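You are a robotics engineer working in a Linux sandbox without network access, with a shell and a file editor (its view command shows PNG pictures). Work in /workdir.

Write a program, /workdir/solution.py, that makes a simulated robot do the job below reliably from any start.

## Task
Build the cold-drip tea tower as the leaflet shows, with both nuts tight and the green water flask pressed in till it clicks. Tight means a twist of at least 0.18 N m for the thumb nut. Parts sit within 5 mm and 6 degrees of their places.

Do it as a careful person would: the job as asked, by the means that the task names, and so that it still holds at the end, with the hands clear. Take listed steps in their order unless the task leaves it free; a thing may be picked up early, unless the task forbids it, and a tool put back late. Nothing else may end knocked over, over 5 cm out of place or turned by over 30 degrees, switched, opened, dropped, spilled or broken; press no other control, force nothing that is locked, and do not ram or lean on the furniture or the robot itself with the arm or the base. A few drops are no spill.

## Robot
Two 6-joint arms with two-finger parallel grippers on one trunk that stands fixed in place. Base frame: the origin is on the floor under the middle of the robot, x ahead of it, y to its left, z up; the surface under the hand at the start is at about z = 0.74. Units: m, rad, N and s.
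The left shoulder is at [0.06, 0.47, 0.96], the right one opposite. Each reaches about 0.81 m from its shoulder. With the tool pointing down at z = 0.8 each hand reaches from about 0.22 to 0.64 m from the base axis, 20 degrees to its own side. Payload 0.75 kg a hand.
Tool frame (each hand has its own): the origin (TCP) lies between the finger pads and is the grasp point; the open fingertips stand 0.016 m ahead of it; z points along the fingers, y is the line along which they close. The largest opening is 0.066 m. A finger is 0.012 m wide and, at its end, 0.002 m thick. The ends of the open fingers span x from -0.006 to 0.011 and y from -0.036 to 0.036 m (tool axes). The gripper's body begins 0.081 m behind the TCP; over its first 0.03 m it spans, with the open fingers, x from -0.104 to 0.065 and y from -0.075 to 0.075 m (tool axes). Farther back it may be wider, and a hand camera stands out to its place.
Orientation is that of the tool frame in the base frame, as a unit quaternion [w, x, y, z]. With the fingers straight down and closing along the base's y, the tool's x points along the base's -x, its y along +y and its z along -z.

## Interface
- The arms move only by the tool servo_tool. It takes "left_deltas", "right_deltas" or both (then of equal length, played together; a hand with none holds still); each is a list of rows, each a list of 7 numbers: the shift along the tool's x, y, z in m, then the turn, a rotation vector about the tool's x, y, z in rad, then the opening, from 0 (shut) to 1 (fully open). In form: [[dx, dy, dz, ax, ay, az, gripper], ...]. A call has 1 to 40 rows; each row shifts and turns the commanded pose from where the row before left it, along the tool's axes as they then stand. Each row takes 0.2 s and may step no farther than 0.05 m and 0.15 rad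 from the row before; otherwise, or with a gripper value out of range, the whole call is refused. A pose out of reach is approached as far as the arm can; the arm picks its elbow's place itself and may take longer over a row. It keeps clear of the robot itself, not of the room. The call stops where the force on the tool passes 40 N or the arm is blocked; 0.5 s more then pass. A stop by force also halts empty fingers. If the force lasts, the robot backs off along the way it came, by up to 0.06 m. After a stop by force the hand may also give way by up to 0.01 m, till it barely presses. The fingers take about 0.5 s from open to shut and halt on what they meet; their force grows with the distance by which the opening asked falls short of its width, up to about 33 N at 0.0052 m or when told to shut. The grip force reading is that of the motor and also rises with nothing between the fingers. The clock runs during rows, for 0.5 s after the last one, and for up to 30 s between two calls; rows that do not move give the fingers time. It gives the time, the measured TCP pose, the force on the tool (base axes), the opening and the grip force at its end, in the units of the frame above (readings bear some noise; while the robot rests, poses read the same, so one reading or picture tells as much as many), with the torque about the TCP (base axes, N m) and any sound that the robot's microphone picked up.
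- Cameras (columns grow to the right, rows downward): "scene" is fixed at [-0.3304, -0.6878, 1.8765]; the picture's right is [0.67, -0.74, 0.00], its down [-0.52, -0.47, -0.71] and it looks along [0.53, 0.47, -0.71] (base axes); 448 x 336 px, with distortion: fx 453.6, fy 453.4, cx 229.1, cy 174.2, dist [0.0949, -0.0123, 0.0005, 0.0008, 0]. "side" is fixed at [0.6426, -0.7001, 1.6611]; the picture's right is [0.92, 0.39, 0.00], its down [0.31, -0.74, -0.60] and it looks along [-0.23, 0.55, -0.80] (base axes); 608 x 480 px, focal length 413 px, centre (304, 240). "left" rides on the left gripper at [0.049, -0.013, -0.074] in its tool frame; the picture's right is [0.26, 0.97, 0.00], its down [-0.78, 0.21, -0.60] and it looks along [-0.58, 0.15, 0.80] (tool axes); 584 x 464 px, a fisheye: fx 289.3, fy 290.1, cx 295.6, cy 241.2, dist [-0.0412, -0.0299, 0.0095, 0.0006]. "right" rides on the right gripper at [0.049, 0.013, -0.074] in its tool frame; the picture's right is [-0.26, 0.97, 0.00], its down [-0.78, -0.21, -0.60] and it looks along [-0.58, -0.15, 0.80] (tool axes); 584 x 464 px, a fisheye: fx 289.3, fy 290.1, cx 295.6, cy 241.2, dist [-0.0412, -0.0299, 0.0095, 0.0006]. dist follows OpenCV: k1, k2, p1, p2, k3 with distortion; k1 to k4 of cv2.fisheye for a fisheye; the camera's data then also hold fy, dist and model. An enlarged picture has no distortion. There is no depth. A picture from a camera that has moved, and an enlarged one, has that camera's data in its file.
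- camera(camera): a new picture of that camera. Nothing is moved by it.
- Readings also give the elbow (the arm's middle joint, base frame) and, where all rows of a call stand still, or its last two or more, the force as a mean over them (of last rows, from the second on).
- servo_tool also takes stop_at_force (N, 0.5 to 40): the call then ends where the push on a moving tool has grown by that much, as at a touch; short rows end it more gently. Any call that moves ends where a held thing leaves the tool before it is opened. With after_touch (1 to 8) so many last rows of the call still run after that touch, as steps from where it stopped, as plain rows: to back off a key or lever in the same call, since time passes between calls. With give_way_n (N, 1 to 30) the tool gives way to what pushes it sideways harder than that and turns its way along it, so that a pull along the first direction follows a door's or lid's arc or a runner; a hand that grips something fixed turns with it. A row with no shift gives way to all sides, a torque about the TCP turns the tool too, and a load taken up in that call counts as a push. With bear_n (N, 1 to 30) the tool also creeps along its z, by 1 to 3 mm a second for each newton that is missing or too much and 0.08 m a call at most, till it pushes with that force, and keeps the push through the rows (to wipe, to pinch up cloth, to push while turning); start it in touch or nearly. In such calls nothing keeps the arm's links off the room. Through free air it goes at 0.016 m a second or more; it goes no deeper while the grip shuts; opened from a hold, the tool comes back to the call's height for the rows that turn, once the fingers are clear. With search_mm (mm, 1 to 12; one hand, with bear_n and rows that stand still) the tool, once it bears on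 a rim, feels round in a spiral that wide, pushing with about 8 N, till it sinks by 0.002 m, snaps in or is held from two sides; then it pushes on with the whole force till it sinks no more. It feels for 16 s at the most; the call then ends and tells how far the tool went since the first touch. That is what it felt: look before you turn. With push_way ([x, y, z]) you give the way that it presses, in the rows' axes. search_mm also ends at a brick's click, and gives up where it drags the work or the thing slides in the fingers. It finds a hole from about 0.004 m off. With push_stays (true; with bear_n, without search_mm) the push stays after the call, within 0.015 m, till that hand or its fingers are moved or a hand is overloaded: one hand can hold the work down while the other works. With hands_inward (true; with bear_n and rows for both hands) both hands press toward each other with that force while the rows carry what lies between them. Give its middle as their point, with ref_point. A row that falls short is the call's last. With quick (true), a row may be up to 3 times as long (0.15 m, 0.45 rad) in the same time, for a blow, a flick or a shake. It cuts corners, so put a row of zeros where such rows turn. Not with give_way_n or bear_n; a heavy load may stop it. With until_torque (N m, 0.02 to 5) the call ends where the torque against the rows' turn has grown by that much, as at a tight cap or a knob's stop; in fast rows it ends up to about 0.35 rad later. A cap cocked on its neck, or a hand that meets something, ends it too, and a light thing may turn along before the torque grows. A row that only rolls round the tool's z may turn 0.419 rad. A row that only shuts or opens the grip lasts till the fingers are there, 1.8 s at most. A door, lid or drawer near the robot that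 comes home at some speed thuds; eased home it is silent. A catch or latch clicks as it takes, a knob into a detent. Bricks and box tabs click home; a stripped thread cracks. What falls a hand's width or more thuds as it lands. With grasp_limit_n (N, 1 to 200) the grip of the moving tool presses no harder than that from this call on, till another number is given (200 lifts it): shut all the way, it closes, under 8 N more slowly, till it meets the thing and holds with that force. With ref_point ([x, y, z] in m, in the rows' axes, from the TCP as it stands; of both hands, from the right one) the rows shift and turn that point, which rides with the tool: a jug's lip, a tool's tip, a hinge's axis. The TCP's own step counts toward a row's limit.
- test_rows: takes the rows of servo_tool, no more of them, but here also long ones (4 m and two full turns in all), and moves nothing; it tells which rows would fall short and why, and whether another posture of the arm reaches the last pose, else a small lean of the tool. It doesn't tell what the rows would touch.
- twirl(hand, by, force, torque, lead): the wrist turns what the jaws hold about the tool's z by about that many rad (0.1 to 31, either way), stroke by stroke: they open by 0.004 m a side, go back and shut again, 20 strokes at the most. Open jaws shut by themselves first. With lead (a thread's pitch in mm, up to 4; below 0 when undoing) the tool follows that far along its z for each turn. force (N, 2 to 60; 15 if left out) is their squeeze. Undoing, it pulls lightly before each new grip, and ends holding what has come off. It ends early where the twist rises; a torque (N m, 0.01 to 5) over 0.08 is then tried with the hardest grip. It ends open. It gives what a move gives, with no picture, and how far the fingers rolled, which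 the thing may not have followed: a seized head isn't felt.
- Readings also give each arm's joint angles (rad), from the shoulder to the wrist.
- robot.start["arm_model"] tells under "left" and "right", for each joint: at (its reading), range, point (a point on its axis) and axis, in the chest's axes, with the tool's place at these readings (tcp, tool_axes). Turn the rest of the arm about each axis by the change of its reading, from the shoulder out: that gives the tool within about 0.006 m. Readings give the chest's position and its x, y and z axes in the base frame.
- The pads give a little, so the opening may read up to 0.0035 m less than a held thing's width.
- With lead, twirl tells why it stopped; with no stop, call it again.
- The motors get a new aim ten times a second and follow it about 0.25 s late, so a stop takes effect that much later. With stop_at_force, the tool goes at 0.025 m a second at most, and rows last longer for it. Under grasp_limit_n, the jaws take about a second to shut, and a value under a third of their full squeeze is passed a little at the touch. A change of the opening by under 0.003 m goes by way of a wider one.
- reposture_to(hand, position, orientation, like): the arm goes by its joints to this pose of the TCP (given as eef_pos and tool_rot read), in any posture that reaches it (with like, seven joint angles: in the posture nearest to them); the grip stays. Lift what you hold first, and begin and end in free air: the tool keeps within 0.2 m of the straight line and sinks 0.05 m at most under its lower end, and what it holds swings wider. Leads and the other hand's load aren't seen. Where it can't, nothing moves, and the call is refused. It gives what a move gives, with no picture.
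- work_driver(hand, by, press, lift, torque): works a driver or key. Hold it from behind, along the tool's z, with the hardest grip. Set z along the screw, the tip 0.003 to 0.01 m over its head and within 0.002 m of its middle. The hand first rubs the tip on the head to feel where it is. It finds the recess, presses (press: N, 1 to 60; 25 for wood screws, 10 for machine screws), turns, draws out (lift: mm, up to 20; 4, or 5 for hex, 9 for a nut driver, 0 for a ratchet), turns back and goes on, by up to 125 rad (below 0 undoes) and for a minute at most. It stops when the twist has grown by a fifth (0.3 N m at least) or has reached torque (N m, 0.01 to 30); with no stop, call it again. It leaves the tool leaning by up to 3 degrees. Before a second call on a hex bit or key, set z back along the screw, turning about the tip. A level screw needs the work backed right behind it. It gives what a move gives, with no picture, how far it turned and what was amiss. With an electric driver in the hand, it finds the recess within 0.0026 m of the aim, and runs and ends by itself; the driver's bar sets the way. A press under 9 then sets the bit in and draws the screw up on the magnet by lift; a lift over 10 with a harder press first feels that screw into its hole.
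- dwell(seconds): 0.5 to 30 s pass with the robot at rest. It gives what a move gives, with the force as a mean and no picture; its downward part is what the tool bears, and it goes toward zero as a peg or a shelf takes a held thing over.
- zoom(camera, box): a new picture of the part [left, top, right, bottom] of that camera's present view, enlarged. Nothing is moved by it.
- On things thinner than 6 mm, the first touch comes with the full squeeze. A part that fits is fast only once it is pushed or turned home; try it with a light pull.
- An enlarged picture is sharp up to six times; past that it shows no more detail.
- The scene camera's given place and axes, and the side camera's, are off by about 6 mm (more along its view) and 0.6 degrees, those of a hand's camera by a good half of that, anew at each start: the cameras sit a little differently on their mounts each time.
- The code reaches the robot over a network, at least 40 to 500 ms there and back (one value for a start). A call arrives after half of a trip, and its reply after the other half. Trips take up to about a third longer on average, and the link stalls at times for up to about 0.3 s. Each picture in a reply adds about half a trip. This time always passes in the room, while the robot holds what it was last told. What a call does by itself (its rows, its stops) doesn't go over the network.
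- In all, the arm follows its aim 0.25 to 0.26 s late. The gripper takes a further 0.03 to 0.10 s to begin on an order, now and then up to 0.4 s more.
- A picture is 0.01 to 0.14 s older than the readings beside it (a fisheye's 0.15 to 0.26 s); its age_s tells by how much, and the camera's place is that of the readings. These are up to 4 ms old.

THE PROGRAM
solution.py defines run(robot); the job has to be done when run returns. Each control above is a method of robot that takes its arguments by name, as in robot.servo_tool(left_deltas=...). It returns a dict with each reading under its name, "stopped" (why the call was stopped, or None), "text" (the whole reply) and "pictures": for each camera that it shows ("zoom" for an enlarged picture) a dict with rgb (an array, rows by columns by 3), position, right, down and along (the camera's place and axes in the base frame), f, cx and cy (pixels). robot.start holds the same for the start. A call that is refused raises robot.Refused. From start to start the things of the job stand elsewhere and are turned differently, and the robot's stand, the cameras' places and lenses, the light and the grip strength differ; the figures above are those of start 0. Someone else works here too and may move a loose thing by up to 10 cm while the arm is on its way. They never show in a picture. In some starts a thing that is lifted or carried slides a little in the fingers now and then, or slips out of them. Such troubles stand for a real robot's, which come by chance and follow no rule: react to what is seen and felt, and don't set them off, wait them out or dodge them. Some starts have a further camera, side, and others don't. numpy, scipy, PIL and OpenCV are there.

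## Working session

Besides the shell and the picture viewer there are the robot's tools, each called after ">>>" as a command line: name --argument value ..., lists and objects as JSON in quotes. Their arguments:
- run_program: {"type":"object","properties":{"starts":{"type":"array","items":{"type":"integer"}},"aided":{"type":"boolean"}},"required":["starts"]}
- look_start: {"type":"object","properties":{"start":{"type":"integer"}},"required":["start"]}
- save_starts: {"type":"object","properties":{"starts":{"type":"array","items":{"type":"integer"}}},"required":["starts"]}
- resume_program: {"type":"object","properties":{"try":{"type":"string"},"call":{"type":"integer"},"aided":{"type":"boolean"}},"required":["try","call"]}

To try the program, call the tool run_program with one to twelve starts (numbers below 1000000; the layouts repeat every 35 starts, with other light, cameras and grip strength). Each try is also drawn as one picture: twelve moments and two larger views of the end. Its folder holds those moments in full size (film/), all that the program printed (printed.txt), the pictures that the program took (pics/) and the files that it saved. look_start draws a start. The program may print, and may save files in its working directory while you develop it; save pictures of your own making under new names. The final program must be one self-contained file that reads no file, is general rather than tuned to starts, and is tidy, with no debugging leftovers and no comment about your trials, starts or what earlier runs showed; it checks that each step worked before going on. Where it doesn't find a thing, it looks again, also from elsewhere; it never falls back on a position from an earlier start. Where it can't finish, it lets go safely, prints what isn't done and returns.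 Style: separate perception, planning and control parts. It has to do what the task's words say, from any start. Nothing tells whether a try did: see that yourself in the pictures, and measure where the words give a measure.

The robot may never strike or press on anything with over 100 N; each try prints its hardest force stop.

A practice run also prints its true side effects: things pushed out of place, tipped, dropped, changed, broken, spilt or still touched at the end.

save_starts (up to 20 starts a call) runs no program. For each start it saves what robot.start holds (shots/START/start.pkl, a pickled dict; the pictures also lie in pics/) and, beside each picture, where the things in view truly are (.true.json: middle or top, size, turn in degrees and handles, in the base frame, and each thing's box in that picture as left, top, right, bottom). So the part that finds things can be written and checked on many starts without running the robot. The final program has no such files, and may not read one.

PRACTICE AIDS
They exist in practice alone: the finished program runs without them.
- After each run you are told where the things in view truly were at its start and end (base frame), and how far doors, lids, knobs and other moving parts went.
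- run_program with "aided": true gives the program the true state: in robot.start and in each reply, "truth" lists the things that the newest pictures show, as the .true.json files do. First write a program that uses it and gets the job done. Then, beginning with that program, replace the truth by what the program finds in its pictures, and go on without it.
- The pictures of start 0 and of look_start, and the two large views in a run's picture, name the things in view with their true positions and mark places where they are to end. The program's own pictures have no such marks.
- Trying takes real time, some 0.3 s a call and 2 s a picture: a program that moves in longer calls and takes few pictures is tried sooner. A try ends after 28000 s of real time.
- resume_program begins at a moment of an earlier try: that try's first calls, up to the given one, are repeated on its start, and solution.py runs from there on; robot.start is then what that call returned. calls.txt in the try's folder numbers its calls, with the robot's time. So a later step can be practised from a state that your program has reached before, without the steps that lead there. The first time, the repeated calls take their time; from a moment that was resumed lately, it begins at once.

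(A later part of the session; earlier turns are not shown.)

```bash
cd /workdir; cat src/60_control.py src/65_hands.py
```

```text
# ======================================================================================
# Control: one arm
# ======================================================================================

class Arm:
    """Moves one arm by its readings.

    The joints are soft and stick: each one sags, and moves only once its command has gained
    a `lead` as large as its friction. Fine moves allow for that and are corrected one by one.
    """

    FRICTION = np.array([2.7, 19, 7.6, 2.6, 4, 3.1]) * 1e-3
    STRAIGHT_WRIST = 0.15

    def __init__(self, robot, side):
        self.robot, self.side = robot, side
        self.signs = np.array([-1, 1, 1, -1, 1, -1]) if side == "left" else np.ones(6)
        start, picture = robot.start, robot.start["pictures"][side]
        self.command = self._pose_read(start)
        mount = inverse(self.command) @ self._camera_read(picture)
        mount[:3, 3] = 0.0485, -0.0129 * SIDES[side], -0.074
        self.picture_offset = picture["position"] - carry(self.command, mount[:3, 3])
        self.chain = Chain(side, (0.06, 0.47 * SIDES[side], 0.96), mount)
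        self.sag, self.lead = np.array([0, 25, 5, 0, 2, 0]) * 1e-3, np.zeros(6)
        self.partner, self.adrift, self.heard = None, True, ""
        self.opening, self.held, self.grip, self.held_gap = 1.0, None, None, 0.0
        self._read(start)

    # ---- readings

    def _pose_read(self, reply):
        rotation = Rotation.from_quat(np.roll(reply[f"{self.side}_tool_rot"], -1))
        return pose(reply[f"{self.side}_eef_pos"], rotation.as_matrix())

    @staticmethod
    def _camera_read(picture):
        axes = np.c_[picture["right"], picture["down"], picture["along"]]
        return pose(picture["position"], Rotation.from_matrix(axes).as_matrix())

    def _read(self, reply):
        """Takes a reply's readings; the tool's position refines the rounded joint angles."""
        q = np.delete(reply[f"{self.side}_joint angles"], 2) * self.signs
        weights = np.repeat([6.0, 0.6], 3)
        slopes = self.chain.jacobian(q) * weights[:, None]
        miss = difference(self._pose_read(reply), self.chain.motor_pose(q)) * weights
        self.q = q + np.linalg.solve(slopes.T @ slopes + np.eye(6), slopes.T @ miss)
        self.gap = reply[f"{self.side}_finger_gap"]
        self.force = np.array(reply.get(f"{self.side}_mean force", reply[f"{self.side}_force"]))
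        self.moment = np.array(reply[f"{self.side}_moment"])
        self.heard += "".join(line for line in reply["text"].splitlines() if "sound" in line.lower())
        if self.held:
            self.held.frame = self.tool @ self.grip

    def _check(self, reply):
        """Takes in a reply for both arms; a stop or a lost part is a setback."""
        trouble = reply["stopped"] or "out of reach" * ("out of reach" in reply["text"])
        for arm in (self, self.partner):
            arm._read(reply)
        if trouble:
            self.command, self.lead = self.chain.motor_pose(self.q), self._stuck(self.sag)
            self.adrift = self.partner.adrift = True
        for arm in (self, self.partner):
            if arm.held and (arm.gap < 0.6 * arm.held_gap or f"{arm.side} hand): the held thing left" in trouble):
                arm.held, trouble = None, f"the {arm.held.kind.name} slipped out of the fingers"
        if trouble:
            raise Setback(trouble)

    def hold(self, thing):
        """From now on the thing, as it stands, moves with the tool."""
        self.held, self.grip, self.held_gap = thing, inverse(self.tool) @ thing.frame, self.gap

    @property
    def load(self):
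        return Placed(self.held.solid, self.grip) if self.held else None

    @property
    def tool(self):
        return self.chain.tool(self.q)

    @property
    def state(self):
        return self.chain, self.q, self.gap

    def look(self):
        picture = self.robot.camera(camera=self.side)["pictures"][self.side]
        tool = pose(-self.picture_offset) @ self._camera_read(picture) @ inverse(self.chain.mount)
        q = self.chain.motor_joints(tool, self.q[4] < 0)
        self.q = self.q if np.isnan(q).any() else self.q + wrap(q - self.q)
        return View(picture, Station(self.state, self.partner.state))

    def look_closely(self, spots):
        """A whole picture and, if it shows the spots, an enlarged one of them."""
        view = self.look()
        pixels = view.project(spots)
        pixels = pixels[view.shows(pixels, 30)]
        if not len(pixels):
            return [view]
        area = np.r_[pixels.min(0) - 20, pixels.max(0) + 20].astype(int).tolist()
        picture = self.robot.zoom(camera=self.side, box=area)["pictures"]["zoom"]
        return [view, View(picture, view.station)]

    # ---- commands

    def _stuck(self, lead):
        return np.clip(lead, -self.FRICTION, self.FRICTION)

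    def send(self, poses, pace=0.03, rest=0, **options):
        """Leads the command through these poses, at most `pace` a row, and then rests."""
        aims = self.chain.motor_joints(np.array([self.command, *poses]), self.q[4] < 0)
        rows = []
        for goal, change in zip(poses, np.nan_to_num(wrap(np.diff(aims, axis=0)))):
            axes, way = self.command[:3, :3], goal[:3, 3] - self.command[:3, 3]
            swing = turn_of(axes.T @ goal[:3, :3])
            count = int(max(length(way) / pace, length(swing) / min(0.14, 5 * pace))) + 1
            rows += [[*way @ axes @ turn(swing * k / count) / count, *swing / count, self.opening]
                     for k in range(count)]
            self.command, self.lead = goal, self._stuck(self.lead + change)
        rows = np.array(rows + [[0] * 6 + [self.opening]] * rest, float).round(7).tolist()
        for first in range(0, len(rows), 40):
            self._check(self.robot.servo_tool(**{f"{self.side}_deltas": rows[first:first + 40]}, **options))

    def _reposture(self, q):
        goal = self.chain.motor_pose(q)
        orientation = np.roll(Rotation.from_matrix(goal[:3, :3]).as_quat(), 1)
        try:
            reply = self.robot.reposture_to(
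                hand=self.side, position=goal[:3, 3].tolist(), orientation=orientation.tolist(),
                like=np.insert(q * self.signs, 2, 0).tolist())
        except self.robot.Refused as refusal:
            raise Setback(f"the {self.side} arm can't change its posture: {refusal}") from None
        self.command, self.adrift = goal, False
        self._check(reply)

    def travel(self, path, pace=0.04, rest=0):
        """Goes through the postures by the joints; a straight wrist is passed by reposturing."""
        if self.adrift:
            self._reposture(self.q - self.sag)
        aims = []
        for start, end in itertools.pairwise([self.q, *path]):
            lead = self.FRICTION * np.tanh((end - start) / 0.01) - self.sag
            stops = [self.chain.motor_pose(q) for q in np.linspace(start, end, 9)]
            twists = np.array([difference(b, a) for a, b in itertools.pairwise(stops)])
            count = 8.3 * max(length(twists[:, :3]).max() / pace,
                              length(twists[:, 3:]).max() / min(0.14, 5 * pace))
            aims += list(np.linspace(start, end, int(count) + 2)[1:] + lead)
        poses, previous, skipped = [], self.q, False
        for q in np.clip(aims, JOINT_LOW + 0.02, JOINT_HIGH - 0.02):
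            if abs(q[4]) < self.STRAIGHT_WRIST:
                skipped = True
                continue
            if skipped or q[4] * previous[4] < 0:
                self.send(poses, pace)
                self._reposture(q)
                poses = []
            else:
                poses.append(self.chain.motor_pose(q))
            previous, skipped = q, False
        self.send(poses, pace, rest)
        self.sag += np.repeat([0.7, 0.3], 3) * (wrap(self.q - previous) + self.lead - self.sag)

    def set_gap(self, gap, force=200):
        self.opening = float(np.clip(gap / FULL_GAP, 0, 1))
        self.send([], rest=1, grasp_limit_n=force)

    # ---- fine moves

    @property
    def borne(self):
        """The upward force on the tool, judged by its moment about the shoulder."""
        lever = self.tool[:3, 3] - self.chain.shoulder
        return self.force[2] - lever[2] * (self.force[:2] @ lever[:2]) / (lever[:2] @ lever[:2])

    def miss(self, goal, point):
        """The shift of a point of the tool, and the turn, that are left to the goal."""
        return difference(goal @ pose(point), self.tool @ pose(point))

    def _order(self, wanted, point):
        """The twist of the command that should give this twist of a point of the tool.

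        Turns of the command are followed coarsely, so it only shifts if that will do.
        """
        to_joints = np.linalg.inv(self.chain.jacobian(self.q, point))
        to_tool = self.chain.jacobian(self.q + self.chain.zero_errors(), point)
        low, high = np.minimum(self.lead, -0.6 * self.FRICTION), np.maximum(self.lead, 0.6 * self.FRICTION)
        for turning in (wanted[3:].any(), True):
            order = wanted.copy()
            for _ in range(60):
                lead = self.lead + to_joints @ order
                short = wanted - to_tool @ (lead - np.clip(lead, low, high))
                order += 0.6 * np.repeat([1, turning], 3) * short
            if length(short[3:]) < 0.016:
                break
        return order, lead

    def nudge(self, shift, swing=(0, 0, 0), point=(0, 0, 0), pace=0.015, rest=0):
        """Shifts a point of the tool and turns the tool about it; returns how far it went."""
        q, start, base = self.q, carry(self.tool, point), self.chain.base()[:3, :3]
        order, lead = self._order(np.r_[shift @ base, swing @ base], point)
        self.send([nudged(self.command @ pose(point), order) @ inverse(pose(point))], pace, rest)
        if length(shift) < 10 * MM:
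            moved = self.q - q
            lead = np.clip(lead - moved, -1.3 * self.FRICTION, 1.3 * self.FRICTION)
            self.lead = lead + 0.5 * (np.abs(moved) > 0.002) * (np.sign(moved) * self.FRICTION - lead)
        return carry(self.tool, point) - start

    def rise(self, height, rest=0):
        """Lifts the tool straight up."""
        self.nudge(UP * 3 * MM)
        self.nudge(UP * (height - 3 * MM), rest=rest)

    def lower(self, goal, point, tolerance=np.inf, turn_tolerance=np.inf, stride=8 * MM, push=3.5):
        """Brings a point of the tool down to where it is at the goal, keeping it plumb above.

        It sinks only while it is about within the tolerances of the plumb line and of the
        goal's turn, and stops where it bears on something with `push`. Returns the height
        that is left.
        """
        ahead = 0
        for attempt in range(16 + int(4 * abs(self.miss(goal, point)[2]) / stride)):
            miss = self.miss(goal, point)
            aside, left, turned = length(miss[:2]), -miss[2], length(miss[3:])
            easing = 1 + attempt / 16
            askew = turned > turn_tolerance * easing
            if left < 1.2 * MM and aside < tolerance * easing and not askew:
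                break
            if ahead > 12 * MM + 1.5 * MM * push or self.borne > push + 2 * (ahead < MM):
                break
            sink = min(left, stride) * (left > 1.2 * MM and aside < 2 * tolerance * easing + left / 8)
            went = self.nudge(np.r_[miss[:2] * (aside > tolerance / 2), -sink], miss[3:] * askew, point)
            ahead = 0 if -went[2] > max(0.6 * sink, 1.2 * MM) else ahead + sink + went[2]
        return -self.miss(goal, point)[2]


# ======================================================================================
# Control: both arms among the parts
# ======================================================================================

PARKED = np.array([0, -0.3, 1.6, 0, 1.5, 0])
PAD = np.array([3, 0, 9]) * MM


def upright(frame):
    """`frame`, turned about its origin the shortest way till its z points up."""
    swing = np.cross(frame[:3, 2], UP)
    return nudged(frame, np.r_[0, 0, 0, unit(swing) * np.arctan2(length(swing), frame[2, 2])])


class Hands:
    """Takes parts, carries them and sets them down, with the arms clear of each other."""

    def __init__(self, robot):
        self.arms = {side: Arm(robot, side) for side in SIDES}
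        for arm, partner in itertools.permutations(self.arms.values()):
            arm.partner = partner
        chains = {side: arm.chain for side, arm in self.arms.items()}
        self.scene = Scene(chains.values())
        self.planner = Planner(self.scene, chains)

    def body(self, arm):
        return arm_pieces(*arm.state)

    def move(self, arm, goal, rest=0):
        obstacles = self.planner.obstacles(arm.held) + self.body(arm.partner)
        arm.travel(Clearance(arm.chain, arm.gap, obstacles, arm.load).path(arm.q, goal), rest=rest)

    def park(self, arm):
        if np.abs(arm.q - PARKED).max() > 0.1:
            self.move(arm, PARKED)

    def make_room(self, arm, postures):
        """Parks the other arm if it is near to where this one is going."""
        clearance = Clearance(arm.chain, FULL_GAP, self.body(arm.partner), arm.load, floor=0)
        if any(clearance.at(q) < clearance.PLENTY for q in postures):
            self.park(arm.partner)

    def postures(self, stance):
        """The postures that an arm passes as it works in a stance."""
        parts = passes(stance.part, stance.rise, stance.sweep, 0.05)
        return self.arms[stance.side].chain.joints(parts @ stance.grasp.frame, stance.flipped)

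    def hover(self, stance):
        """Brings an arm above a stance."""
        arm = self.arms[stance.side]
        self.make_room(arm, self.postures(stance))
        self.move(arm, arm.chain.joints(raised(stance.tool, stance.rise), stance.flipped), rest=2)
        return arm

    def views_round(self, place, radius):
        """Pictures of the table round a place, from several sides."""
        spots, views = circle(radius, TABLE_Z + 20 * MM, radius / 3, place[:2])[0], []
        for azimuth in np.arange(5) * 2 * np.pi / 5:
            offers = {arm: self.planner.viewpoint(arm.side, arm.gap, spots, self.planner.obstacles(), [azimuth], 1.05)
                      for arm in self.arms.values()}
            arm = min(offers, key=lambda arm: offers[arm][0])
            if offers[arm][1] is not None:
                self.make_room(arm, [offers[arm][1]])
                self.move(arm, offers[arm][1], rest=2)
                views.append(arm.look())
        return views

    def close_on(self, thing, stance, tolerance):
        """Comes down round a part and grips it."""
        arm = self.arms[stance.side]
        if arm.lower(stance.tool, PAD, tolerance, 0.03, stride=12 * MM) > 3 * MM:
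            raise Setback(f"the fingers don't get round the {thing.kind.name}")
        arm.set_gap(0, 10 if thing.kind is TEA_BALL else 200)
        if not -5 * MM < arm.gap - stance.grasp.width < 2 * MM:
            raise Setback(f"the fingers missed the {thing.kind.name}")
        aside = arm.tool[:3, 1] * (arm.tool[:3, 1] @ arm.miss(stance.tool, PAD)[:3])
        thing.frame = pose(-aside) @ stance.part
        arm.hold(thing)

    def take(self, thing, stance):
        arm = self.arms[stance.side]
        arm.opening = opening_for(stance.grasp.width) / FULL_GAP
        self.hover(stance)
        planned = thing.frame
        if not self.scene.confirm(thing, [arm.look()]):
            raise Setback(f"the {thing.kind.name} is no longer where it was")
        stance = stance._replace(part=thing.frame @ inverse(planned) @ stance.part)
        arm.lower(raised(stance.tool, stance.rise - 25 * MM), PAD, 2 * MM, 0.02, 25 * MM)
        self.close_on(thing, stance, 1.2 * MM)
        arm.rise(stance.rise)

    def let_go(self, stance):
        """Takes the weight of the arm off a part and opens the fingers."""
        arm = self.arms[stance.side]
        arm.held = None
        if arm.borne > 2.5:
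            arm.nudge(UP * min(arm.borne - 1, 30) * 0.8 * MM)
        arm.set_gap(opening_for(stance.grasp.width))

    def set_down(self, thing, stance):
        arm = self.hover(stance)
        goal = stance.part @ inverse(arm.grip)
        arm.lower(raised(goal, 8 * MM), PAD, 4 * MM, 0.02, 15 * MM)
        arm.lower(raised(goal, -10 * MM), PAD, stride=4 * MM)
        self.let_go(stance)
        thing.frame = stance.part
        arm.rise(stance.rise, rest=2)
        if not self.scene.confirm(thing, [arm.look()]):
            raise Setback(f"the {thing.kind.name} isn't where it was set down")
```

```bash
cd /workdir; cat src/70_job.py; cat dev/hooks.py; cat /tmp/e1.py; cat p lg solution.py dev/ed.py dev/show.py dev/lay.py dev/offline.py
```

```text
# ======================================================================================
# Job: fitting one part
# ======================================================================================

class Fitting:
    """One arm holds a part over its seat and puts it in; the other one watches."""

    def __init__(self, hands, step, thing, stance):
        self.hands, self.step, self.thing, self.stance = hands, step, thing, stance
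        self.arm, self.depth = hands.arms[stance.side], step.depth * MM
        self.watcher = self.arm.partner

    def entry(self):
        """Points round the place where the part meets its seat."""
        seat, skin = self.hands.planner.seat(self.step), self.thing.solid.skin
        foot = thinned(skin[skin[:, 2] < 12 * MM], 12 * MM)
        return np.vstack([carry(raised(seat, self.step.depth * MM + up), foot) for up in (3 * MM, 20 * MM)])

    def take_places(self):
        hands = self.hands
        hands.hover(self.stance)
        sweep = [piece for q in hands.postures(self.stance)
                 for piece in arm_pieces(self.arm.chain, q, FULL_GAP)]
        sight = heading(self.thing.middle - self.arm.chain.camera(self.arm.q)[:3, 3])
        _, posture = hands.planner.viewpoint(
            self.watcher.side, self.watcher.gap, self.entry(),
            hands.planner.obstacles(self.thing) + sweep, [sight - np.pi / 2, sight + np.pi / 2], 0.55)
        if posture is not None:
            hands.move(self.watcher, posture, rest=2)

    def measure(self):
        """Measures the part anew; returns how far it is aside of its seat, above it and turned."""
        self.arm.send([], rest=1)
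        views = [self.arm.look()] + self.watcher.look_closely(self.entry())
        self.hands.scene.measure_at_tower(self.thing, views, self.arm.tool @ pose(PAD))
        if self.arm.held:
            self.arm.hold(self.thing)
        return self.offset()

    def offset(self):
        twist = difference(self.thing.frame, self.seat())
        return length(twist[:2]), twist[2], length(twist[3:])

    def seat(self):
        """Where the part belongs, turned as little as may be from how it is turned now."""
        seat, axes = self.hands.planner.seat(self.step), upright(self.thing.frame)[:3, :3]
        if self.thing.kind.period:
            axes = about_z(wrap(heading(seat[:3, 0]) - heading(axes[:, 0]), self.thing.kind.period)) @ axes
        return pose(seat[:3, 3], axes)

    def goal(self, height):
        return raised(self.seat(), height) @ inverse(self.arm.grip)

    @property
    def foot(self):
        return self.arm.grip[:3, 3]

    def align(self):
        """Brings the part to just above its entry, plumb and upright."""
        for _ in range(4):
            aside, height, turned = self.measure()
            if aside < 1.5 * MM and turned < 0.02 and height < self.depth + 8 * MM:
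                return
            if height < self.depth + 3 * MM:
                self.arm.rise(self.depth + 12 * MM - height)
            self.arm.lower(self.goal(self.depth + 5 * MM), self.foot, 0.8 * MM, 0.012)

    def sink(self):
        """Lowers the part till it bears on something."""
        arm, entered = self.arm, self.depth - 2 * MM
        if self.offset()[1] > self.depth + 1.5 * MM:
            if arm.lower(self.goal(entered), self.foot, 0.4 * MM, stride=2.5 * MM, push=2.5) > 1.2 * MM:
                return
        if self.offset()[1] > 25 * MM and arm.lower(self.goal(entered - 8 * MM), self.foot, stride=3 * MM) < 2 * MM:
            if arm.lower(self.goal(8 * MM), self.foot, 2 * MM, 0.025) > 2 * MM:
                return
        arm.lower(self.goal(-8 * MM), self.foot, stride=3 * MM)

    def insert(self):
        """Puts the part in; where it catches on a rim, eases it toward the middle."""
        self.align()
        for attempt in range(12):
            self.sink()
            aside, height, turned = self.measure()
            if height < 2 * MM:
                return
            if aside > 2.5 * MM or turned > 0.06 or attempt % 4 == 3:
                self.arm.rise(10 * MM)
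                self.align()
            else:
                miss = self.arm.miss(self.goal(height), self.foot)
                feel = about_z(2.4 * attempt)[:, 0] * 0.3 * MM
                self.arm.nudge(miss[:3] + unit(miss[:3] + feel) * 0.7 * MM, miss[3:] * (turned > 0.015), self.foot)
        raise Setback(f"the {self.thing.kind.name} doesn't go in")

    def withdraw(self):
        self.hands.let_go(self.stance)
        if self.thing.kind is POST:
            self.arm.nudge(-self.arm.tool[:3, 2] * 50 * MM)
        else:
            self.arm.rise(35 * MM)

    def run(self):
        self.take_places()
        if self.thing.kind is TEA_BALL:
            self.align()
            self.arm.lower(self.goal(0), self.foot, 1 * MM, stride=4 * MM)
            self.withdraw()
            self.thing.frame = raised(self.seat(), -51 * MM)
            return
        if self.thing.kind is FLASK:
            self.align()
            self.sink()
            self.measure()
            self.arm.lower(self.goal(-8 * MM), self.foot, 3 * MM, stride=3 * MM, push=25)
            self.measure()
        else:
            self.insert()
        self.withdraw()
        self.measure()


class Screwing:
    """Turns a nut down its stud stroke by stroke, the tilted hand swinging round the stud."""

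    PITCH, TRAVEL = 1.25 * MM, 7.5 * MM
    STRIDE, CREEP = np.radians(15), np.radians(4)
    FELT, TIGHT, ENOUGH = 0.09, 0.22, 0.26  # N m

    def __init__(self, hands, nut):
        self.hands, self.nut, self.top = hands, nut, hands.scene.built[nut]
        self.turned, self.twist, self.idle = 0.0, 0.0, []

    def run(self):
        """Turns till two strokes in a row, each with a fresh grip, find the nut tight."""
        hands = self.hands
        hands.scene.straighten()
        stance, tight = hands.planner.turning(self.nut), 0
        hands.arms[stance.side].opening = opening_for(stance.grasp.width) / FULL_GAP
        arm = hands.hover(stance)
        for _ in range(int(60 / stance.sweep)):
            hands.close_on(self.nut, stance, 0.7 * MM)
            angle, peak = self.stroke(arm, stance)
            hands.let_go(stance)
            self.turned += angle
            tight = tight + 1 if peak > self.TIGHT else tight * (peak > self.FELT)
            sunk = self.TRAVEL if tight else min(self.turned / (2 * np.pi) * self.PITCH, self.TRAVEL)
            hands.scene.built[self.nut] = raised(self.top, -sunk)
            if tight == 2:
                arm.rise(stance.rise)
                return
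            stance = stance._replace(part=pose(self.top[:3, 3] - UP * sunk, stance.part[:3, :3]))
            back = np.array([spun(raised(stance.part, 7 * MM), -left) for left in np.linspace(angle, 0, 5)])
            arm.travel(arm.chain.joints(back @ stance.grasp.frame, stance.flipped), rest=1)
        raise Setback("the nut doesn't get tight")

    def stroke(self, arm, stance):
        """Turns the nut as far as the arm or the nut allows; returns the angle and the most twist."""
        angle = peak = resisted = 0.0
        while angle < stance.sweep - 0.01 and peak < self.ENOUGH and resisted < 0.6:
            stride = min(self.CREEP if self.twist > self.FELT else self.STRIDE, stance.sweep - angle)
            angle, foot = angle + stride, arm.grip[:3, 3]
            miss = arm.miss(spun(stance.part, -angle) @ inverse(arm.grip), foot)
            arm.nudge(np.r_[miss[:2], np.clip(arm.borne - 1, -2, 2) * 0.3 * MM], miss[3:], foot, pace=0.028)
            self.twist = self.beyond_friction(angle, arm.moment[2])
            peak, resisted = max(peak, self.twist), resisted + stride * (peak > 1.5 * self.FELT)
        return angle, peak

    def beyond_friction(self, angle, moment):
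        """A moment, less what the joints' friction gave at this angle while the nut ran freely."""
        if self.turned < 2 * np.pi and moment < 0.5:
            self.idle.append((angle, moment))
        angles, moments = np.transpose(self.idle or [(0, 0)])
        twist = moment - np.average(moments, weights=np.exp(-np.abs(angles - angle) / 0.15))
        if abs(twist) < 0.06:
            self.idle.append((angle, moment))
        return twist


# ======================================================================================
# Job: the whole tower
# ======================================================================================

SURVEY = (
    (0.36, 0.40, 1.00, 0.2, -0.2, 0.6), (0.52, 0.35, 1.01, -0.3, -0.2, 0.5),
    (0.51, 0.50, 1.05, -0.7, 0, 0.8), (0.52, 0.49, 1.05, -1.3, -0.2, -0.1),
    (0.52, 0.22, 0.96, -1.5, -0.1, 0.6), (0.48, 0.15, 0.97, -1.5, 0.9, 0.2),
    (0.54, 0.04, 0.97, -0.2, 0.6, 0.6), (0.46, 0.03, 1.00, -0.4, 0.7, -0.9),
    (0.39, 0.13, 0.96, -1.6, -0.2, -0.8), (0.46, 0.18, 0.99, 0.7, -0.6, 0.9),
    (0.31, 0.21, 1.03, -0.4, 1.0, 0.5), (0.49, 0.47, 1.01, -0.6, 0.9, -0.7))


class Job:
    def __init__(self, robot):
        self.hands = Hands(robot)
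        self.scene, self.planner = self.hands.scene, self.hands.planner

    def survey(self):
        """Pictures of the whole table from both hands."""
        views = []
        for side, arm in self.hands.arms.items():
            self.hands.park(arm.partner)
            clearance, mirror = Clearance(arm.chain, arm.gap, self.planner.obstacles()), SIDES[side]
            for x, y, z, azimuth, tilt, roll in SURVEY:
                q = arm.chain.motor_joints(pose((x, mirror * y, z), aimed(mirror * azimuth, tilt, mirror * roll)))
                if clearance.at(q) > 20 * MM:
                    self.hands.move(arm, q, rest=2)
                    views.append(arm.look())
        return views

    def take_stock(self):
        self.scene.take_stock(self.survey())
        self.scene.built = {plinth: plinth.frame for plinth in self.scene.all_of(PLINTH)}

    def find_again(self, thing):
        """Looks for a part that has fallen or been moved: first near where it was."""
        place = thing.middle[:2]
        self.scene.forget(thing)
        if not self.scene.search(self.hands.views_round(place, 0.1), place - 0.25, place + 0.25, fallen=True):
            self.scene.search(self.survey(), *TABLE_AREA, fallen=True)

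    def recover(self, thing, stance):
        """Gets the hand clear after a setback, and finds the part again."""
        arm = self.hands.arms[stance.side]
        if arm.held:
            raise RuntimeError("still held")
        arm.set_gap(opening_for(stance.grasp.width))
        arm.rise(50 * MM)
        self.find_again(thing)

    def do(self, step):
        for _ in range(5):
            thing = self.scene.loose(step.kind)[0]
            take, put, final = self.planner.transfer(thing, step)
            try:
                self.hands.take(thing, take)
                if final:
                    Fitting(self.hands, step, thing, put).run()
                    self.scene.straighten()
                    self.scene.built[thing] = self.planner.seat(step)
                    if step.kind is NUT:
                        Screwing(self.hands, thing).run()
                    self.scene.straighten()
                    return
                self.hands.set_down(thing, put)
            except Setback as setback:
                print(f"Trying again: {setback}")
                self.recover(thing, take)
        raise RuntimeError("gave up")

    def run(self):
        if not self.scene.built:
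            self.take_stock()
        for step in STEPS[len(self.scene.built) - 1:]:
            self.do(step)


def run(robot):
    Job(robot).run()
"development instruments: logs, overlays, checkpoints"
import os
os.environ['OMP_NUM_THREADS']=os.environ['OPENBLAS_NUM_THREADS']='1'
import sys, time, pickle, json, functools, traceback, shutil, numpy as np, cv2
import sol as S, draw, util
from sol import *
cv2.setNumThreads(1)
np.set_printoptions(precision=1,suppress=True,linewidth=200)
class G: calls=0; t=0; depth=0; job=None; truth={}; n=0; t0=time.time(); f=None; opt={}
def log(*a):
    if G.f is None: G.f=open('log.txt','w')
    print(f'{G.calls:4d} {G.t:5.0f} '+' '*G.depth,*a,file=G.f,flush=True)
class Proxy:
    def __init__(s,r): s.r=r;s.start=r.start;s.Refused=r.Refused
    def __getattr__(s,n):
        def f(**k):
            G.calls+=1
            try: r=getattr(s.r,n)(**k)
            except s.r.Refused as e: log('REFUSED',n,e);raise
            G.t=r.get('time',G.t)
            extra=[l for l in r['text'].split('\n') if l and not l.startswith(('left_','right_','chest','time','truth','left joints allow','right joints allow'))]
            if n not in('camera','zoom') and (extra or r['stopped']): log('TEXT',n,r['stopped'],extra)
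            if 'truth' in r: G.truth=r['truth']
            G.last=r
            return r
        return f
def wrapm(cls,name,before=None,after=None):
    if not hasattr(cls,name): return
    old=getattr(cls,name)
    @functools.wraps(old)
    def f(*a,**k):
        if before: before(*a,**k)
        G.depth+=1
        try: r=old(*a,**k)
        except Setback as e:
            if not hasattr(e,'seen'): e.seen=1;log('SETBACK',name,e)
            raise
        finally: G.depth-=1
        if after: after(r,*a,**k)
        return r
    setattr(cls,name,f)
def state(job):
    sc=job.scene
    return dict(things=[(t.kind.name,t.frame) for t in sc.things],built={sc.things.index(t):f for t,f in sc.built.items()},
        furniture=[(p.solid.corners,p.frame) for p in sc.furniture],cal=(sc.calibration.mean,sc.calibration.information),
        arms={h:dict({k:v for k,v in a.__dict__.items() if k not in('robot','chain','held','partner')},chain=(a.chain.mount,a.chain.errors,a.chain.shoulder),held=sc.things.index(a.held) if a.held in sc.things else None) for h,a in job.hands.arms.items()},
        calls=G.calls,extra={k:v for k,v in job.__dict__.items() if isinstance(v,(int,float,str,set))})
def restore(st,robot=None):
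    K={k.name:k for k in STOCK};things=[Thing(K[n],f) for n,f in st['things']]
    def init(a,robot,h):
        d=dict(st['arms'][h]);m,e,sh=d.pop('chain');a.lead=np.zeros(6);a.adrift=True;a.held_gap=0;a.__dict__.update(d);a.robot=robot;a.chain=Chain(h,sh,m);a.chain.errors=np.r_[e,np.zeros(len(a.chain.errors)-len(e))]
        a.held=None if d['held'] is None else things[d['held']]
    old=Arm.__init__;Arm.__init__=init
    try: job=Job(robot)
    finally: Arm.__init__=old
    sc=job.scene;sc.things=things;sc.built={things[i]:st['built'][i] if isinstance(st['built'],dict) else things[i].frame for i in st['built']};sc.furniture=[Placed(Hull(c/MM),f) for c,f in st['furniture']]
    sc.calibration.mean,sc.calibration.information=st['cal'];job.__dict__.update(st['extra']);G.calls=st['calls']
    return job
def packviews(views):
    sts=list(dict.fromkeys(v.station for v in views))
    return dict(stations=[(s.chain.side,s.q,s.gap,s.other[1],s.other[2]) for s in sts],
      views=[(sts.index(v.station),cv2.imencode('.jpg',v.rgb,[1,97,cv2.IMWRITE_JPEG_SAMPLING_FACTOR,cv2.IMWRITE_JPEG_SAMPLING_FACTOR_444])[1],v.focal,v.centre+.5,v.fisheye) for v in views])
def unpackviews(d,job):
    C={h:a.chain for h,a in job.hands.arms.items()};O={'left':'right','right':'left'}
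    sts=[Station((C[h],q,g),(C[O[h]],q2,g2)) for h,q,g,q2,g2 in d['stations']]
    return [View(dict(rgb=cv2.imdecode(j,1),f=f[0],fy=f[1],cx=c[0],cy=c[1],dist=k,model='fisheye' if k is not None else None),sts[i]) for i,j,f,c,k in d['views']]
def record(tag,views,**k):
    os.makedirs('m',exist_ok=True);G.n+=1
    pickle.dump(dict(state=state(G.job),views=packviews(views),truth=G.truth,**k),open(f'm/{G.calls:04d}_{tag}.pkl','wb'))
def load(path):
    d=pickle.load(open(path,'rb'));job=restore(d['state']);return d,job,unpackviews(d['views'],job)
def checkpoint(tag):
    os.makedirs('ck',exist_ok=True);pickle.dump(state(G.job),open(f'ck/{G.calls}.pkl','wb'));log('CHECKPOINT',tag,f'real {time.time()-G.t0:.0f} cpu {time.process_time():.0f}')
def short(t): return t.kind.name.split()[-1] if 'shelf' not in t.kind.name else t.kind.name[:5]
def desc(s):
    T=s.tool;q=G.job.planner.chains[s.side].joints(T,s.flipped)
    return f"{s.side[0]} c{s.cost:.1f} t{np.degrees(np.arccos(-T[2,2]))*(1 if T[2,0]<=0 else -1):.0f} {f'sw{np.degrees(s.sweep):.0f} ' if s.sweep else ''}at {np.round(T[:3,3]*1e3).astype(int)} q{q}"
def true_of(t):
    T=G.truth['things'] if isinstance(G.truth,dict) and 'things' in G.truth else G.truth
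    c=[x for x in T or [] if t.kind.name in x['name']]
    if not c: return ''
    x=min(c,key=lambda x:length(t.middle-x['centre']));return f"true {np.array(x['centre'])*1e3} y{x.get('yaw')} t{x.get('tilt')}"+(str({k:v for k,v in x.items() if k not in('name','centre','yaw','box','size','boxes','tilt','foot_top_z')} or ''))
def install():
    wrapm(Job,'do',lambda j,st,*a:checkpoint(f'STEP {st.kind.name}'))
    wrapm(Scene,'take_stock',lambda s,v:record('stock',v),lambda r,s,v:log('missing',[k.name for k in s.missing()]))
    wrapm(Planner,'transfer',None,lambda r,*a,**k:log('plan',desc(r[0]),'>',desc(r[1]),r[2]))
    def c0(s,t,v,*a,**k):
        G.before=t.frame
        if s.built: record('confirm_'+short(t),v,thing=(t.kind.name,t.frame))
    wrapm(Scene,'confirm',c0,lambda r,s,t,v,*a,**k:log('confirm',short(t),r,np.round(G.support,2).tolist(),difference(t.frame,G.before)*1e3,t.middle*1e3))
    def s0(s,v,*a,**k):
        if s.built: record('search',v,args=a,kw=k)
    wrapm(Scene,'search',s0,lambda r,s,*a,**k:s.built and log('search',[(short(t),t.middle*1e3,int(np.degrees(np.arccos(t.frame[2,2]*.999999)))) for t in r]))
    wrapm(Fit,'support',None,lambda r,*a:setattr(G,'support',r))
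    def m0(s,t,v,*a,**k): G.before=t.frame;record('tower_'+short(t),v,thing=s.things.index(t),args=a,kw=k)
    wrapm(Scene,'measure_at_tower',m0)
    wrapm(Fitting,'measure',None,lambda r,f,*a,**k:log('measure',short(f.thing),np.round(G.support,2).tolist(),'change',difference(f.thing.frame,G.before)*1e3,'off seat',difference(f.thing.frame,f.seat())*1e3,true_of(f.thing)))
    wrapm(Arm,'lower',None,lambda r,a,g,p,*x,**k:log('lower',a.side[0],'miss',a.miss(g,p)*1e3,'F',a.force))
    def bf(r,s,a,m): G.seg=getattr(G,'seg',[])+[(m*100,r*100)]
    wrapm(Screwing,'beyond_friction',None,bf)
    def sk(r,s,a,st): x=np.array(G.seg).round().astype(int).T;G.seg=[];log('stroke',round(np.degrees(r[0])),'M',x[0],'net',x[1],true_of(s.nut))
    wrapm(Screwing,'stroke',None,sk)
    wrapm(Planner,'turning',None,lambda r,*a:log('turning',desc(r)))
    wrapm(Arm,'square_up',None,lambda r,a,g,p,*x,**k:log('square',a.side[0],'miss',a.miss(g,p)*1e3))
    wrapm(Arm,'set_gap',None,lambda r,a,*x,**k:log('gap',a.side[0],x,f'{a.gap*1e3:.1f}'))
    wrapm(Arm,'travel',None,lambda r,a,p,*x,**k:log('travel',a.side[0],len(p),'dq',(a.q-p[-1])*1e3))
    wrapm(Arm,'_reposture',None,lambda r,a,q:log('reposture',a.side[0],'dq',(a.q-q)*1e3))
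    wrapm(Arm,'nudge',None,lambda r,a,w,sw=(0,0,0),*x,**k:log('. nudge',a.side[0],w@about_z(a.q[0])*1e3,np.array(sw)*1e3 if np.any(sw) else '','went',r@about_z(a.q[0])*1e3,'F',a.force@about_z(a.q[0]),f'{a.borne:.1f}'))
def run(robot,resume=None,body=None):
    shutil.copy('/workdir/dev/sol.py','sol_used.py');install();robot=Proxy(robot)
    G.job=job=restore(pickle.load(open(resume,'rb')),robot) if resume else Job(robot)
    try: body(job) if body else job.run()
    except BaseException: log(traceback.format_exc());print(traceback.format_exc()[-600:])
    checkpoint('END')
def resync(job,calls):
    "for a resume at a moment without its own checkpoint"
    G.calls=calls
    for a in job.hands.arms.values():
        a.held=None;a._read(a.robot.start);a.command=a.chain.motor_pose(a.q-a.sag);a.adrift=True;a.opening=min(1,a.gap/FULL_GAP)
from ed import *
sub('40','''    def confirm(self, thing, views):''','''    def find_knob(self, thing, views):
        """Turns the dripper, which is round but for its knob, till the knob fits the pictures."""
        def evidence(angle):
            knob = Thing(KNOB, spun(thing.frame, angle))
            outlines = outlines_of([knob], views, [Thing(DRIPPER, knob.frame)] + others)
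            share, points = support_of(knob, outlines)
            shade = np.mean([view.tone_at(carry(knob.frame, KNOB_MIDDLE)).mean() for view in views])
            return (share - 0.3) * np.sqrt(points) - 2 * shade

        if thing.kind is DRIPPER:
            others, best = [other for other in self.things if other is not thing], 0
            for angles in (np.arange(-np.pi, np.pi, 0.07), np.linspace(-0.06, 0.06, 9)):
                best = max(best + angles, key=evidence)
            thing.frame = spun(thing.frame, best)

    def confirm(self, thing, views):''')
#!/bin/sh
rm -f /tmp/a.png; sh /workdir/dev/build.sh
OMP_NUM_THREADS=1 OPENBLAS_NUM_THREADS=1 PYTHONPATH=$PYTHONPATH:/workdir/dev exec python "$@"
#!/bin/sh
# lg run [from [to]] : compact log
awk -v a=${2:-0} -v b=${3:-99999} '$1+0>=a&&$1+0<=b||$1+0==0' /workdir/runs/$1*/log.txt | sed 's/  */ /g; s/\[ /[/g; s/ \]/]/g; s/\. / /g; s/\.\]/]/g' | cut -c1-200
import sys; sys.path.insert(0,'/workdir/dev')
import hooks
from hooks import *
def body(job):
    sc=job.scene;old=list(sc.built)+[max(sc.all_of(NUT),key=lambda t:t.middle[2])]
    sc.built={old[0]:old[0].frame}
    for t,st in zip(old[1:],STEPS): sc.built[t]=t.frame=job.planner.seat(st)
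    sc.built[old[-1]]=raised(t.frame,-.0075);b=sc.all_of(TEA_BALL)[0];sc.built[b]=raised(b.frame,-.049);sc.straighten()
    job.run()
def run(robot): hooks.run(robot,'/workdir/runs/022_start12/ck/979.pkl',body)
def sub(path, old, new, count=1):
    import glob
    path=glob.glob(f'/workdir/src/{path}*')[0] if path.isdigit() else path
    s=open(path).read(); assert s.count(old)>=1, (path, old); assert count!=1 or s.count(old)==1, ('many',path,old)
    open(path,'w').write(s.replace(old,new))
def between(path, start, end, new):
    "replaces from start up to (not including) end; end None = end of file"
    import glob
    path=glob.glob(f'/workdir/src/{path}*')[0] if path.isdigit() else path
    s=open(path).read(); assert s.count(start)==1,(start,s.count(start)); i=s.index(start); j=len(s) if end is None else s.index(end,i+1)
    open(path,'w').write(s[:i]+new+s[j:])
"show.py run call [call..]: refits and draws recorded measurements"
from hooks import *
import glob
def refit(path):
    d,job,views=load(path);sc=job.scene
    if 'tower' in path: th=sc.things[d['thing']];r=sc.measure_at_tower(th,views,*d.get('args',()),**d.get('kw',{}));show=list(dict.fromkeys([th]+list(sc.built)))
    else:
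        th=Thing({k.name:k for k in STOCK}[d['thing'][0]],d['thing'][1]);sc.things=[t for t in sc.things if not(t.kind is th.kind and np.allclose(t.frame,th.frame))];r=sc.confirm(th,views);show=[th]+sc.things
    return d,job,views,th,r,show
if __name__=='__main__':
  ims=[];lab=[];raw='raw' in sys.argv;size=600 if 'big' in sys.argv else 460
  for c in [a for a in sys.argv[2:] if a.isdigit()]:
    path=glob.glob(f'/workdir/runs/{sys.argv[1]}/m/{int(c):04d}*')[0]
    d,job,views,th,r,show=refit(path)
    if len(views)==3 and 'all' not in sys.argv: views=views[::2]
    if 'zoom' in sys.argv: views=views[-1:]
    for v in views: ims.append(draw.overlay(v,show,job.scene.things,None if 'full' in sys.argv else carry(th.frame,th.solid.skin),size,30,raw));lab.append(f'{c} {short(th)} {float(r):.2f}')
  util.sheet(ims,min(len(ims),3 if size==600 else 4),labels=lab)
import glob,json,pickle,numpy as np,cv2
def truth(i):
    seen={}
    for f in glob.glob(f'/workdir/shots/{i}/pics/*.true.json'):
        for t in json.load(open(f))['things']: seen[(t['name'],tuple(t['centre']))]=t
    T=list(seen.values())
    if not any('plinth' in t['name'] for t in T):
        d=[t for t in T if 'dish' in t['name']][0];T.append(dict(name='marble plinth',centre=list(np.array(d['centre'])+[.17,.075,.009]),yaw=-90,size=[.19,.11,.03]))
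    if not any('dish' in t['name'] for t in T):
        d=[t for t in T if 'plinth' in t['name']][0];T.append(dict(name='tiny dish',centre=list(np.array(d['centre'])-[.17,.075,.009]),yaw=-90,size=[.056,.053,.012]))
    return T
if __name__=='__main__':
  S=300
  W=np.full((4*260,5*400,3),255,np.uint8)
  for i in range(20):
    T=truth(i)
    ox,oy=(i%5)*400+200,(i//5)*260+265
    P=lambda x,y:(int(ox-y*S),int(oy-x*S))
    print(i,[(t['name'][:6],t['centre'][:2],t['yaw']) for t in T if t['name'] in('tiny dish','marble plinth','tower post','square-holed shelf','round-holed shelf')])
    sub=W
    for s in(1,-1):
        cv2.circle(W,P(.06,.47*s),3,(0,0,0),-1)
        pts=[P(.06+.6*np.cos(a),s*(.47-.6*np.sin(a))) for a in np.linspace(-.3,1.3,30)]
        cv2.polylines(W,[np.array(pts)],False,(200,200,200))
    for t in T:
        x,y,_=t['centre']
        if 'post' in t['name'] or 'shelf' in t['name'] or 'plinth' in t['name']:
            a=np.radians(t['yaw']+(90 if 'post' in t['name'] else 0));L,w=(.277,.022) if 'post' in t['name'] else t['size'][:2]
            pts=[P(x+u*L/2*np.cos(a)-v*w/2*np.sin(a),y+u*L/2*np.sin(a)+v*w/2*np.cos(a)) for u,v in((1,1),(1,-1),(-1,-1),(-1,1))]
            cv2.polylines(W,[np.array(pts)],True,(0,60,120))
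        else: cv2.circle(W,P(x,y),int(t['size'][0]/2*S),(0,0,0))
        if 'dish' in t['name']:
            cv2.rectangle(W,P(x+.17-.055,y+.075-.095),P(x+.17+.055,y+.075+.095),(0,150,0))
        cv2.putText(W,t['name'].split()[-1][:3] if 'shelf' not in t['name'] else t['name'][:2],P(x-.01,y+.03),0,.35,(0,0,255))
    cv2.putText(W,str(i),P(.1,0),0,.6,(0,0,0))
  cv2.imwrite('/tmp/a.png',W)
"plans all steps on the saved layouts"
from old import *
import lay,time,sys
def scene_of(i):
    C=chains(pickle.load(open('/workdir/shots/0/start.pkl','rb')));sc=Scene(C.values())
    for t in lay.truth(i):
        k=[k for k in STOCK if k.name in t['name']][0];yaw=np.radians(t['yaw']+(90 if k is POST else 0))
        th=Thing(k,pose([*t['centre'][:2],.74],about_z(yaw))@k.rest@pose([0,.006*(k is DRIPPER),0]));sc.things.append(th)
    p=sc.all_of(PLINTH)[0];sc.built=[p];x,y=p.frame[:2,3]
    sc.furniture[1:]=[Placed(box((0,150),(-210,210),(0,300)),pose([max(.69,x+.16),y+.27,.74],about_y(.48)))]
    return sc,C
def desc(P,s):
    T=s.tool;q=P.chains[s.side].joints(T,s.flipped)
    return f"{s.cost:.1f} t{np.degrees(np.arccos(-T[2,2]))*(1 if T[2,0]<=0 else -1):.0f}{'F' if s.flipped else ''}"
if __name__=='__main__':
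  for i in map(int,sys.argv[1:]):
    sc,C=scene_of(i);P=Planner(sc,C);out=[];t0=time.time()
    if sc.missing(): print('missing',[k.name for k in sc.missing()])
    for st in STEPS:
        c=[t for t in sc.all_of(st.kind) if t not in sc.built]
        if not c: c=[Thing(st.kind,pose([.4,-.6,.74]))];sc.things+=c
        th=c[0];s=st.kind.name.split()[-1][:4]+':'
        for k in range(3):
            try: a,b,fin=P.transfer(th,st)
            except Setback as e: s+='FAIL';break
            s+=f'[{a.side[0]} {desc(P,a)}>{desc(P,b)}]';th.frame=b.part
            if fin: break
        th.frame=P.seat(st);sc.built.append(th);out.append(s)
        if st.kind is TEA_BALL: th.frame=raised(th.frame,-.051)
        if st.kind is NUT: th.frame=raised(th.frame,-.011)
    print(i,f'{time.time()-t0:.0f}s',*out,flush=True)
```

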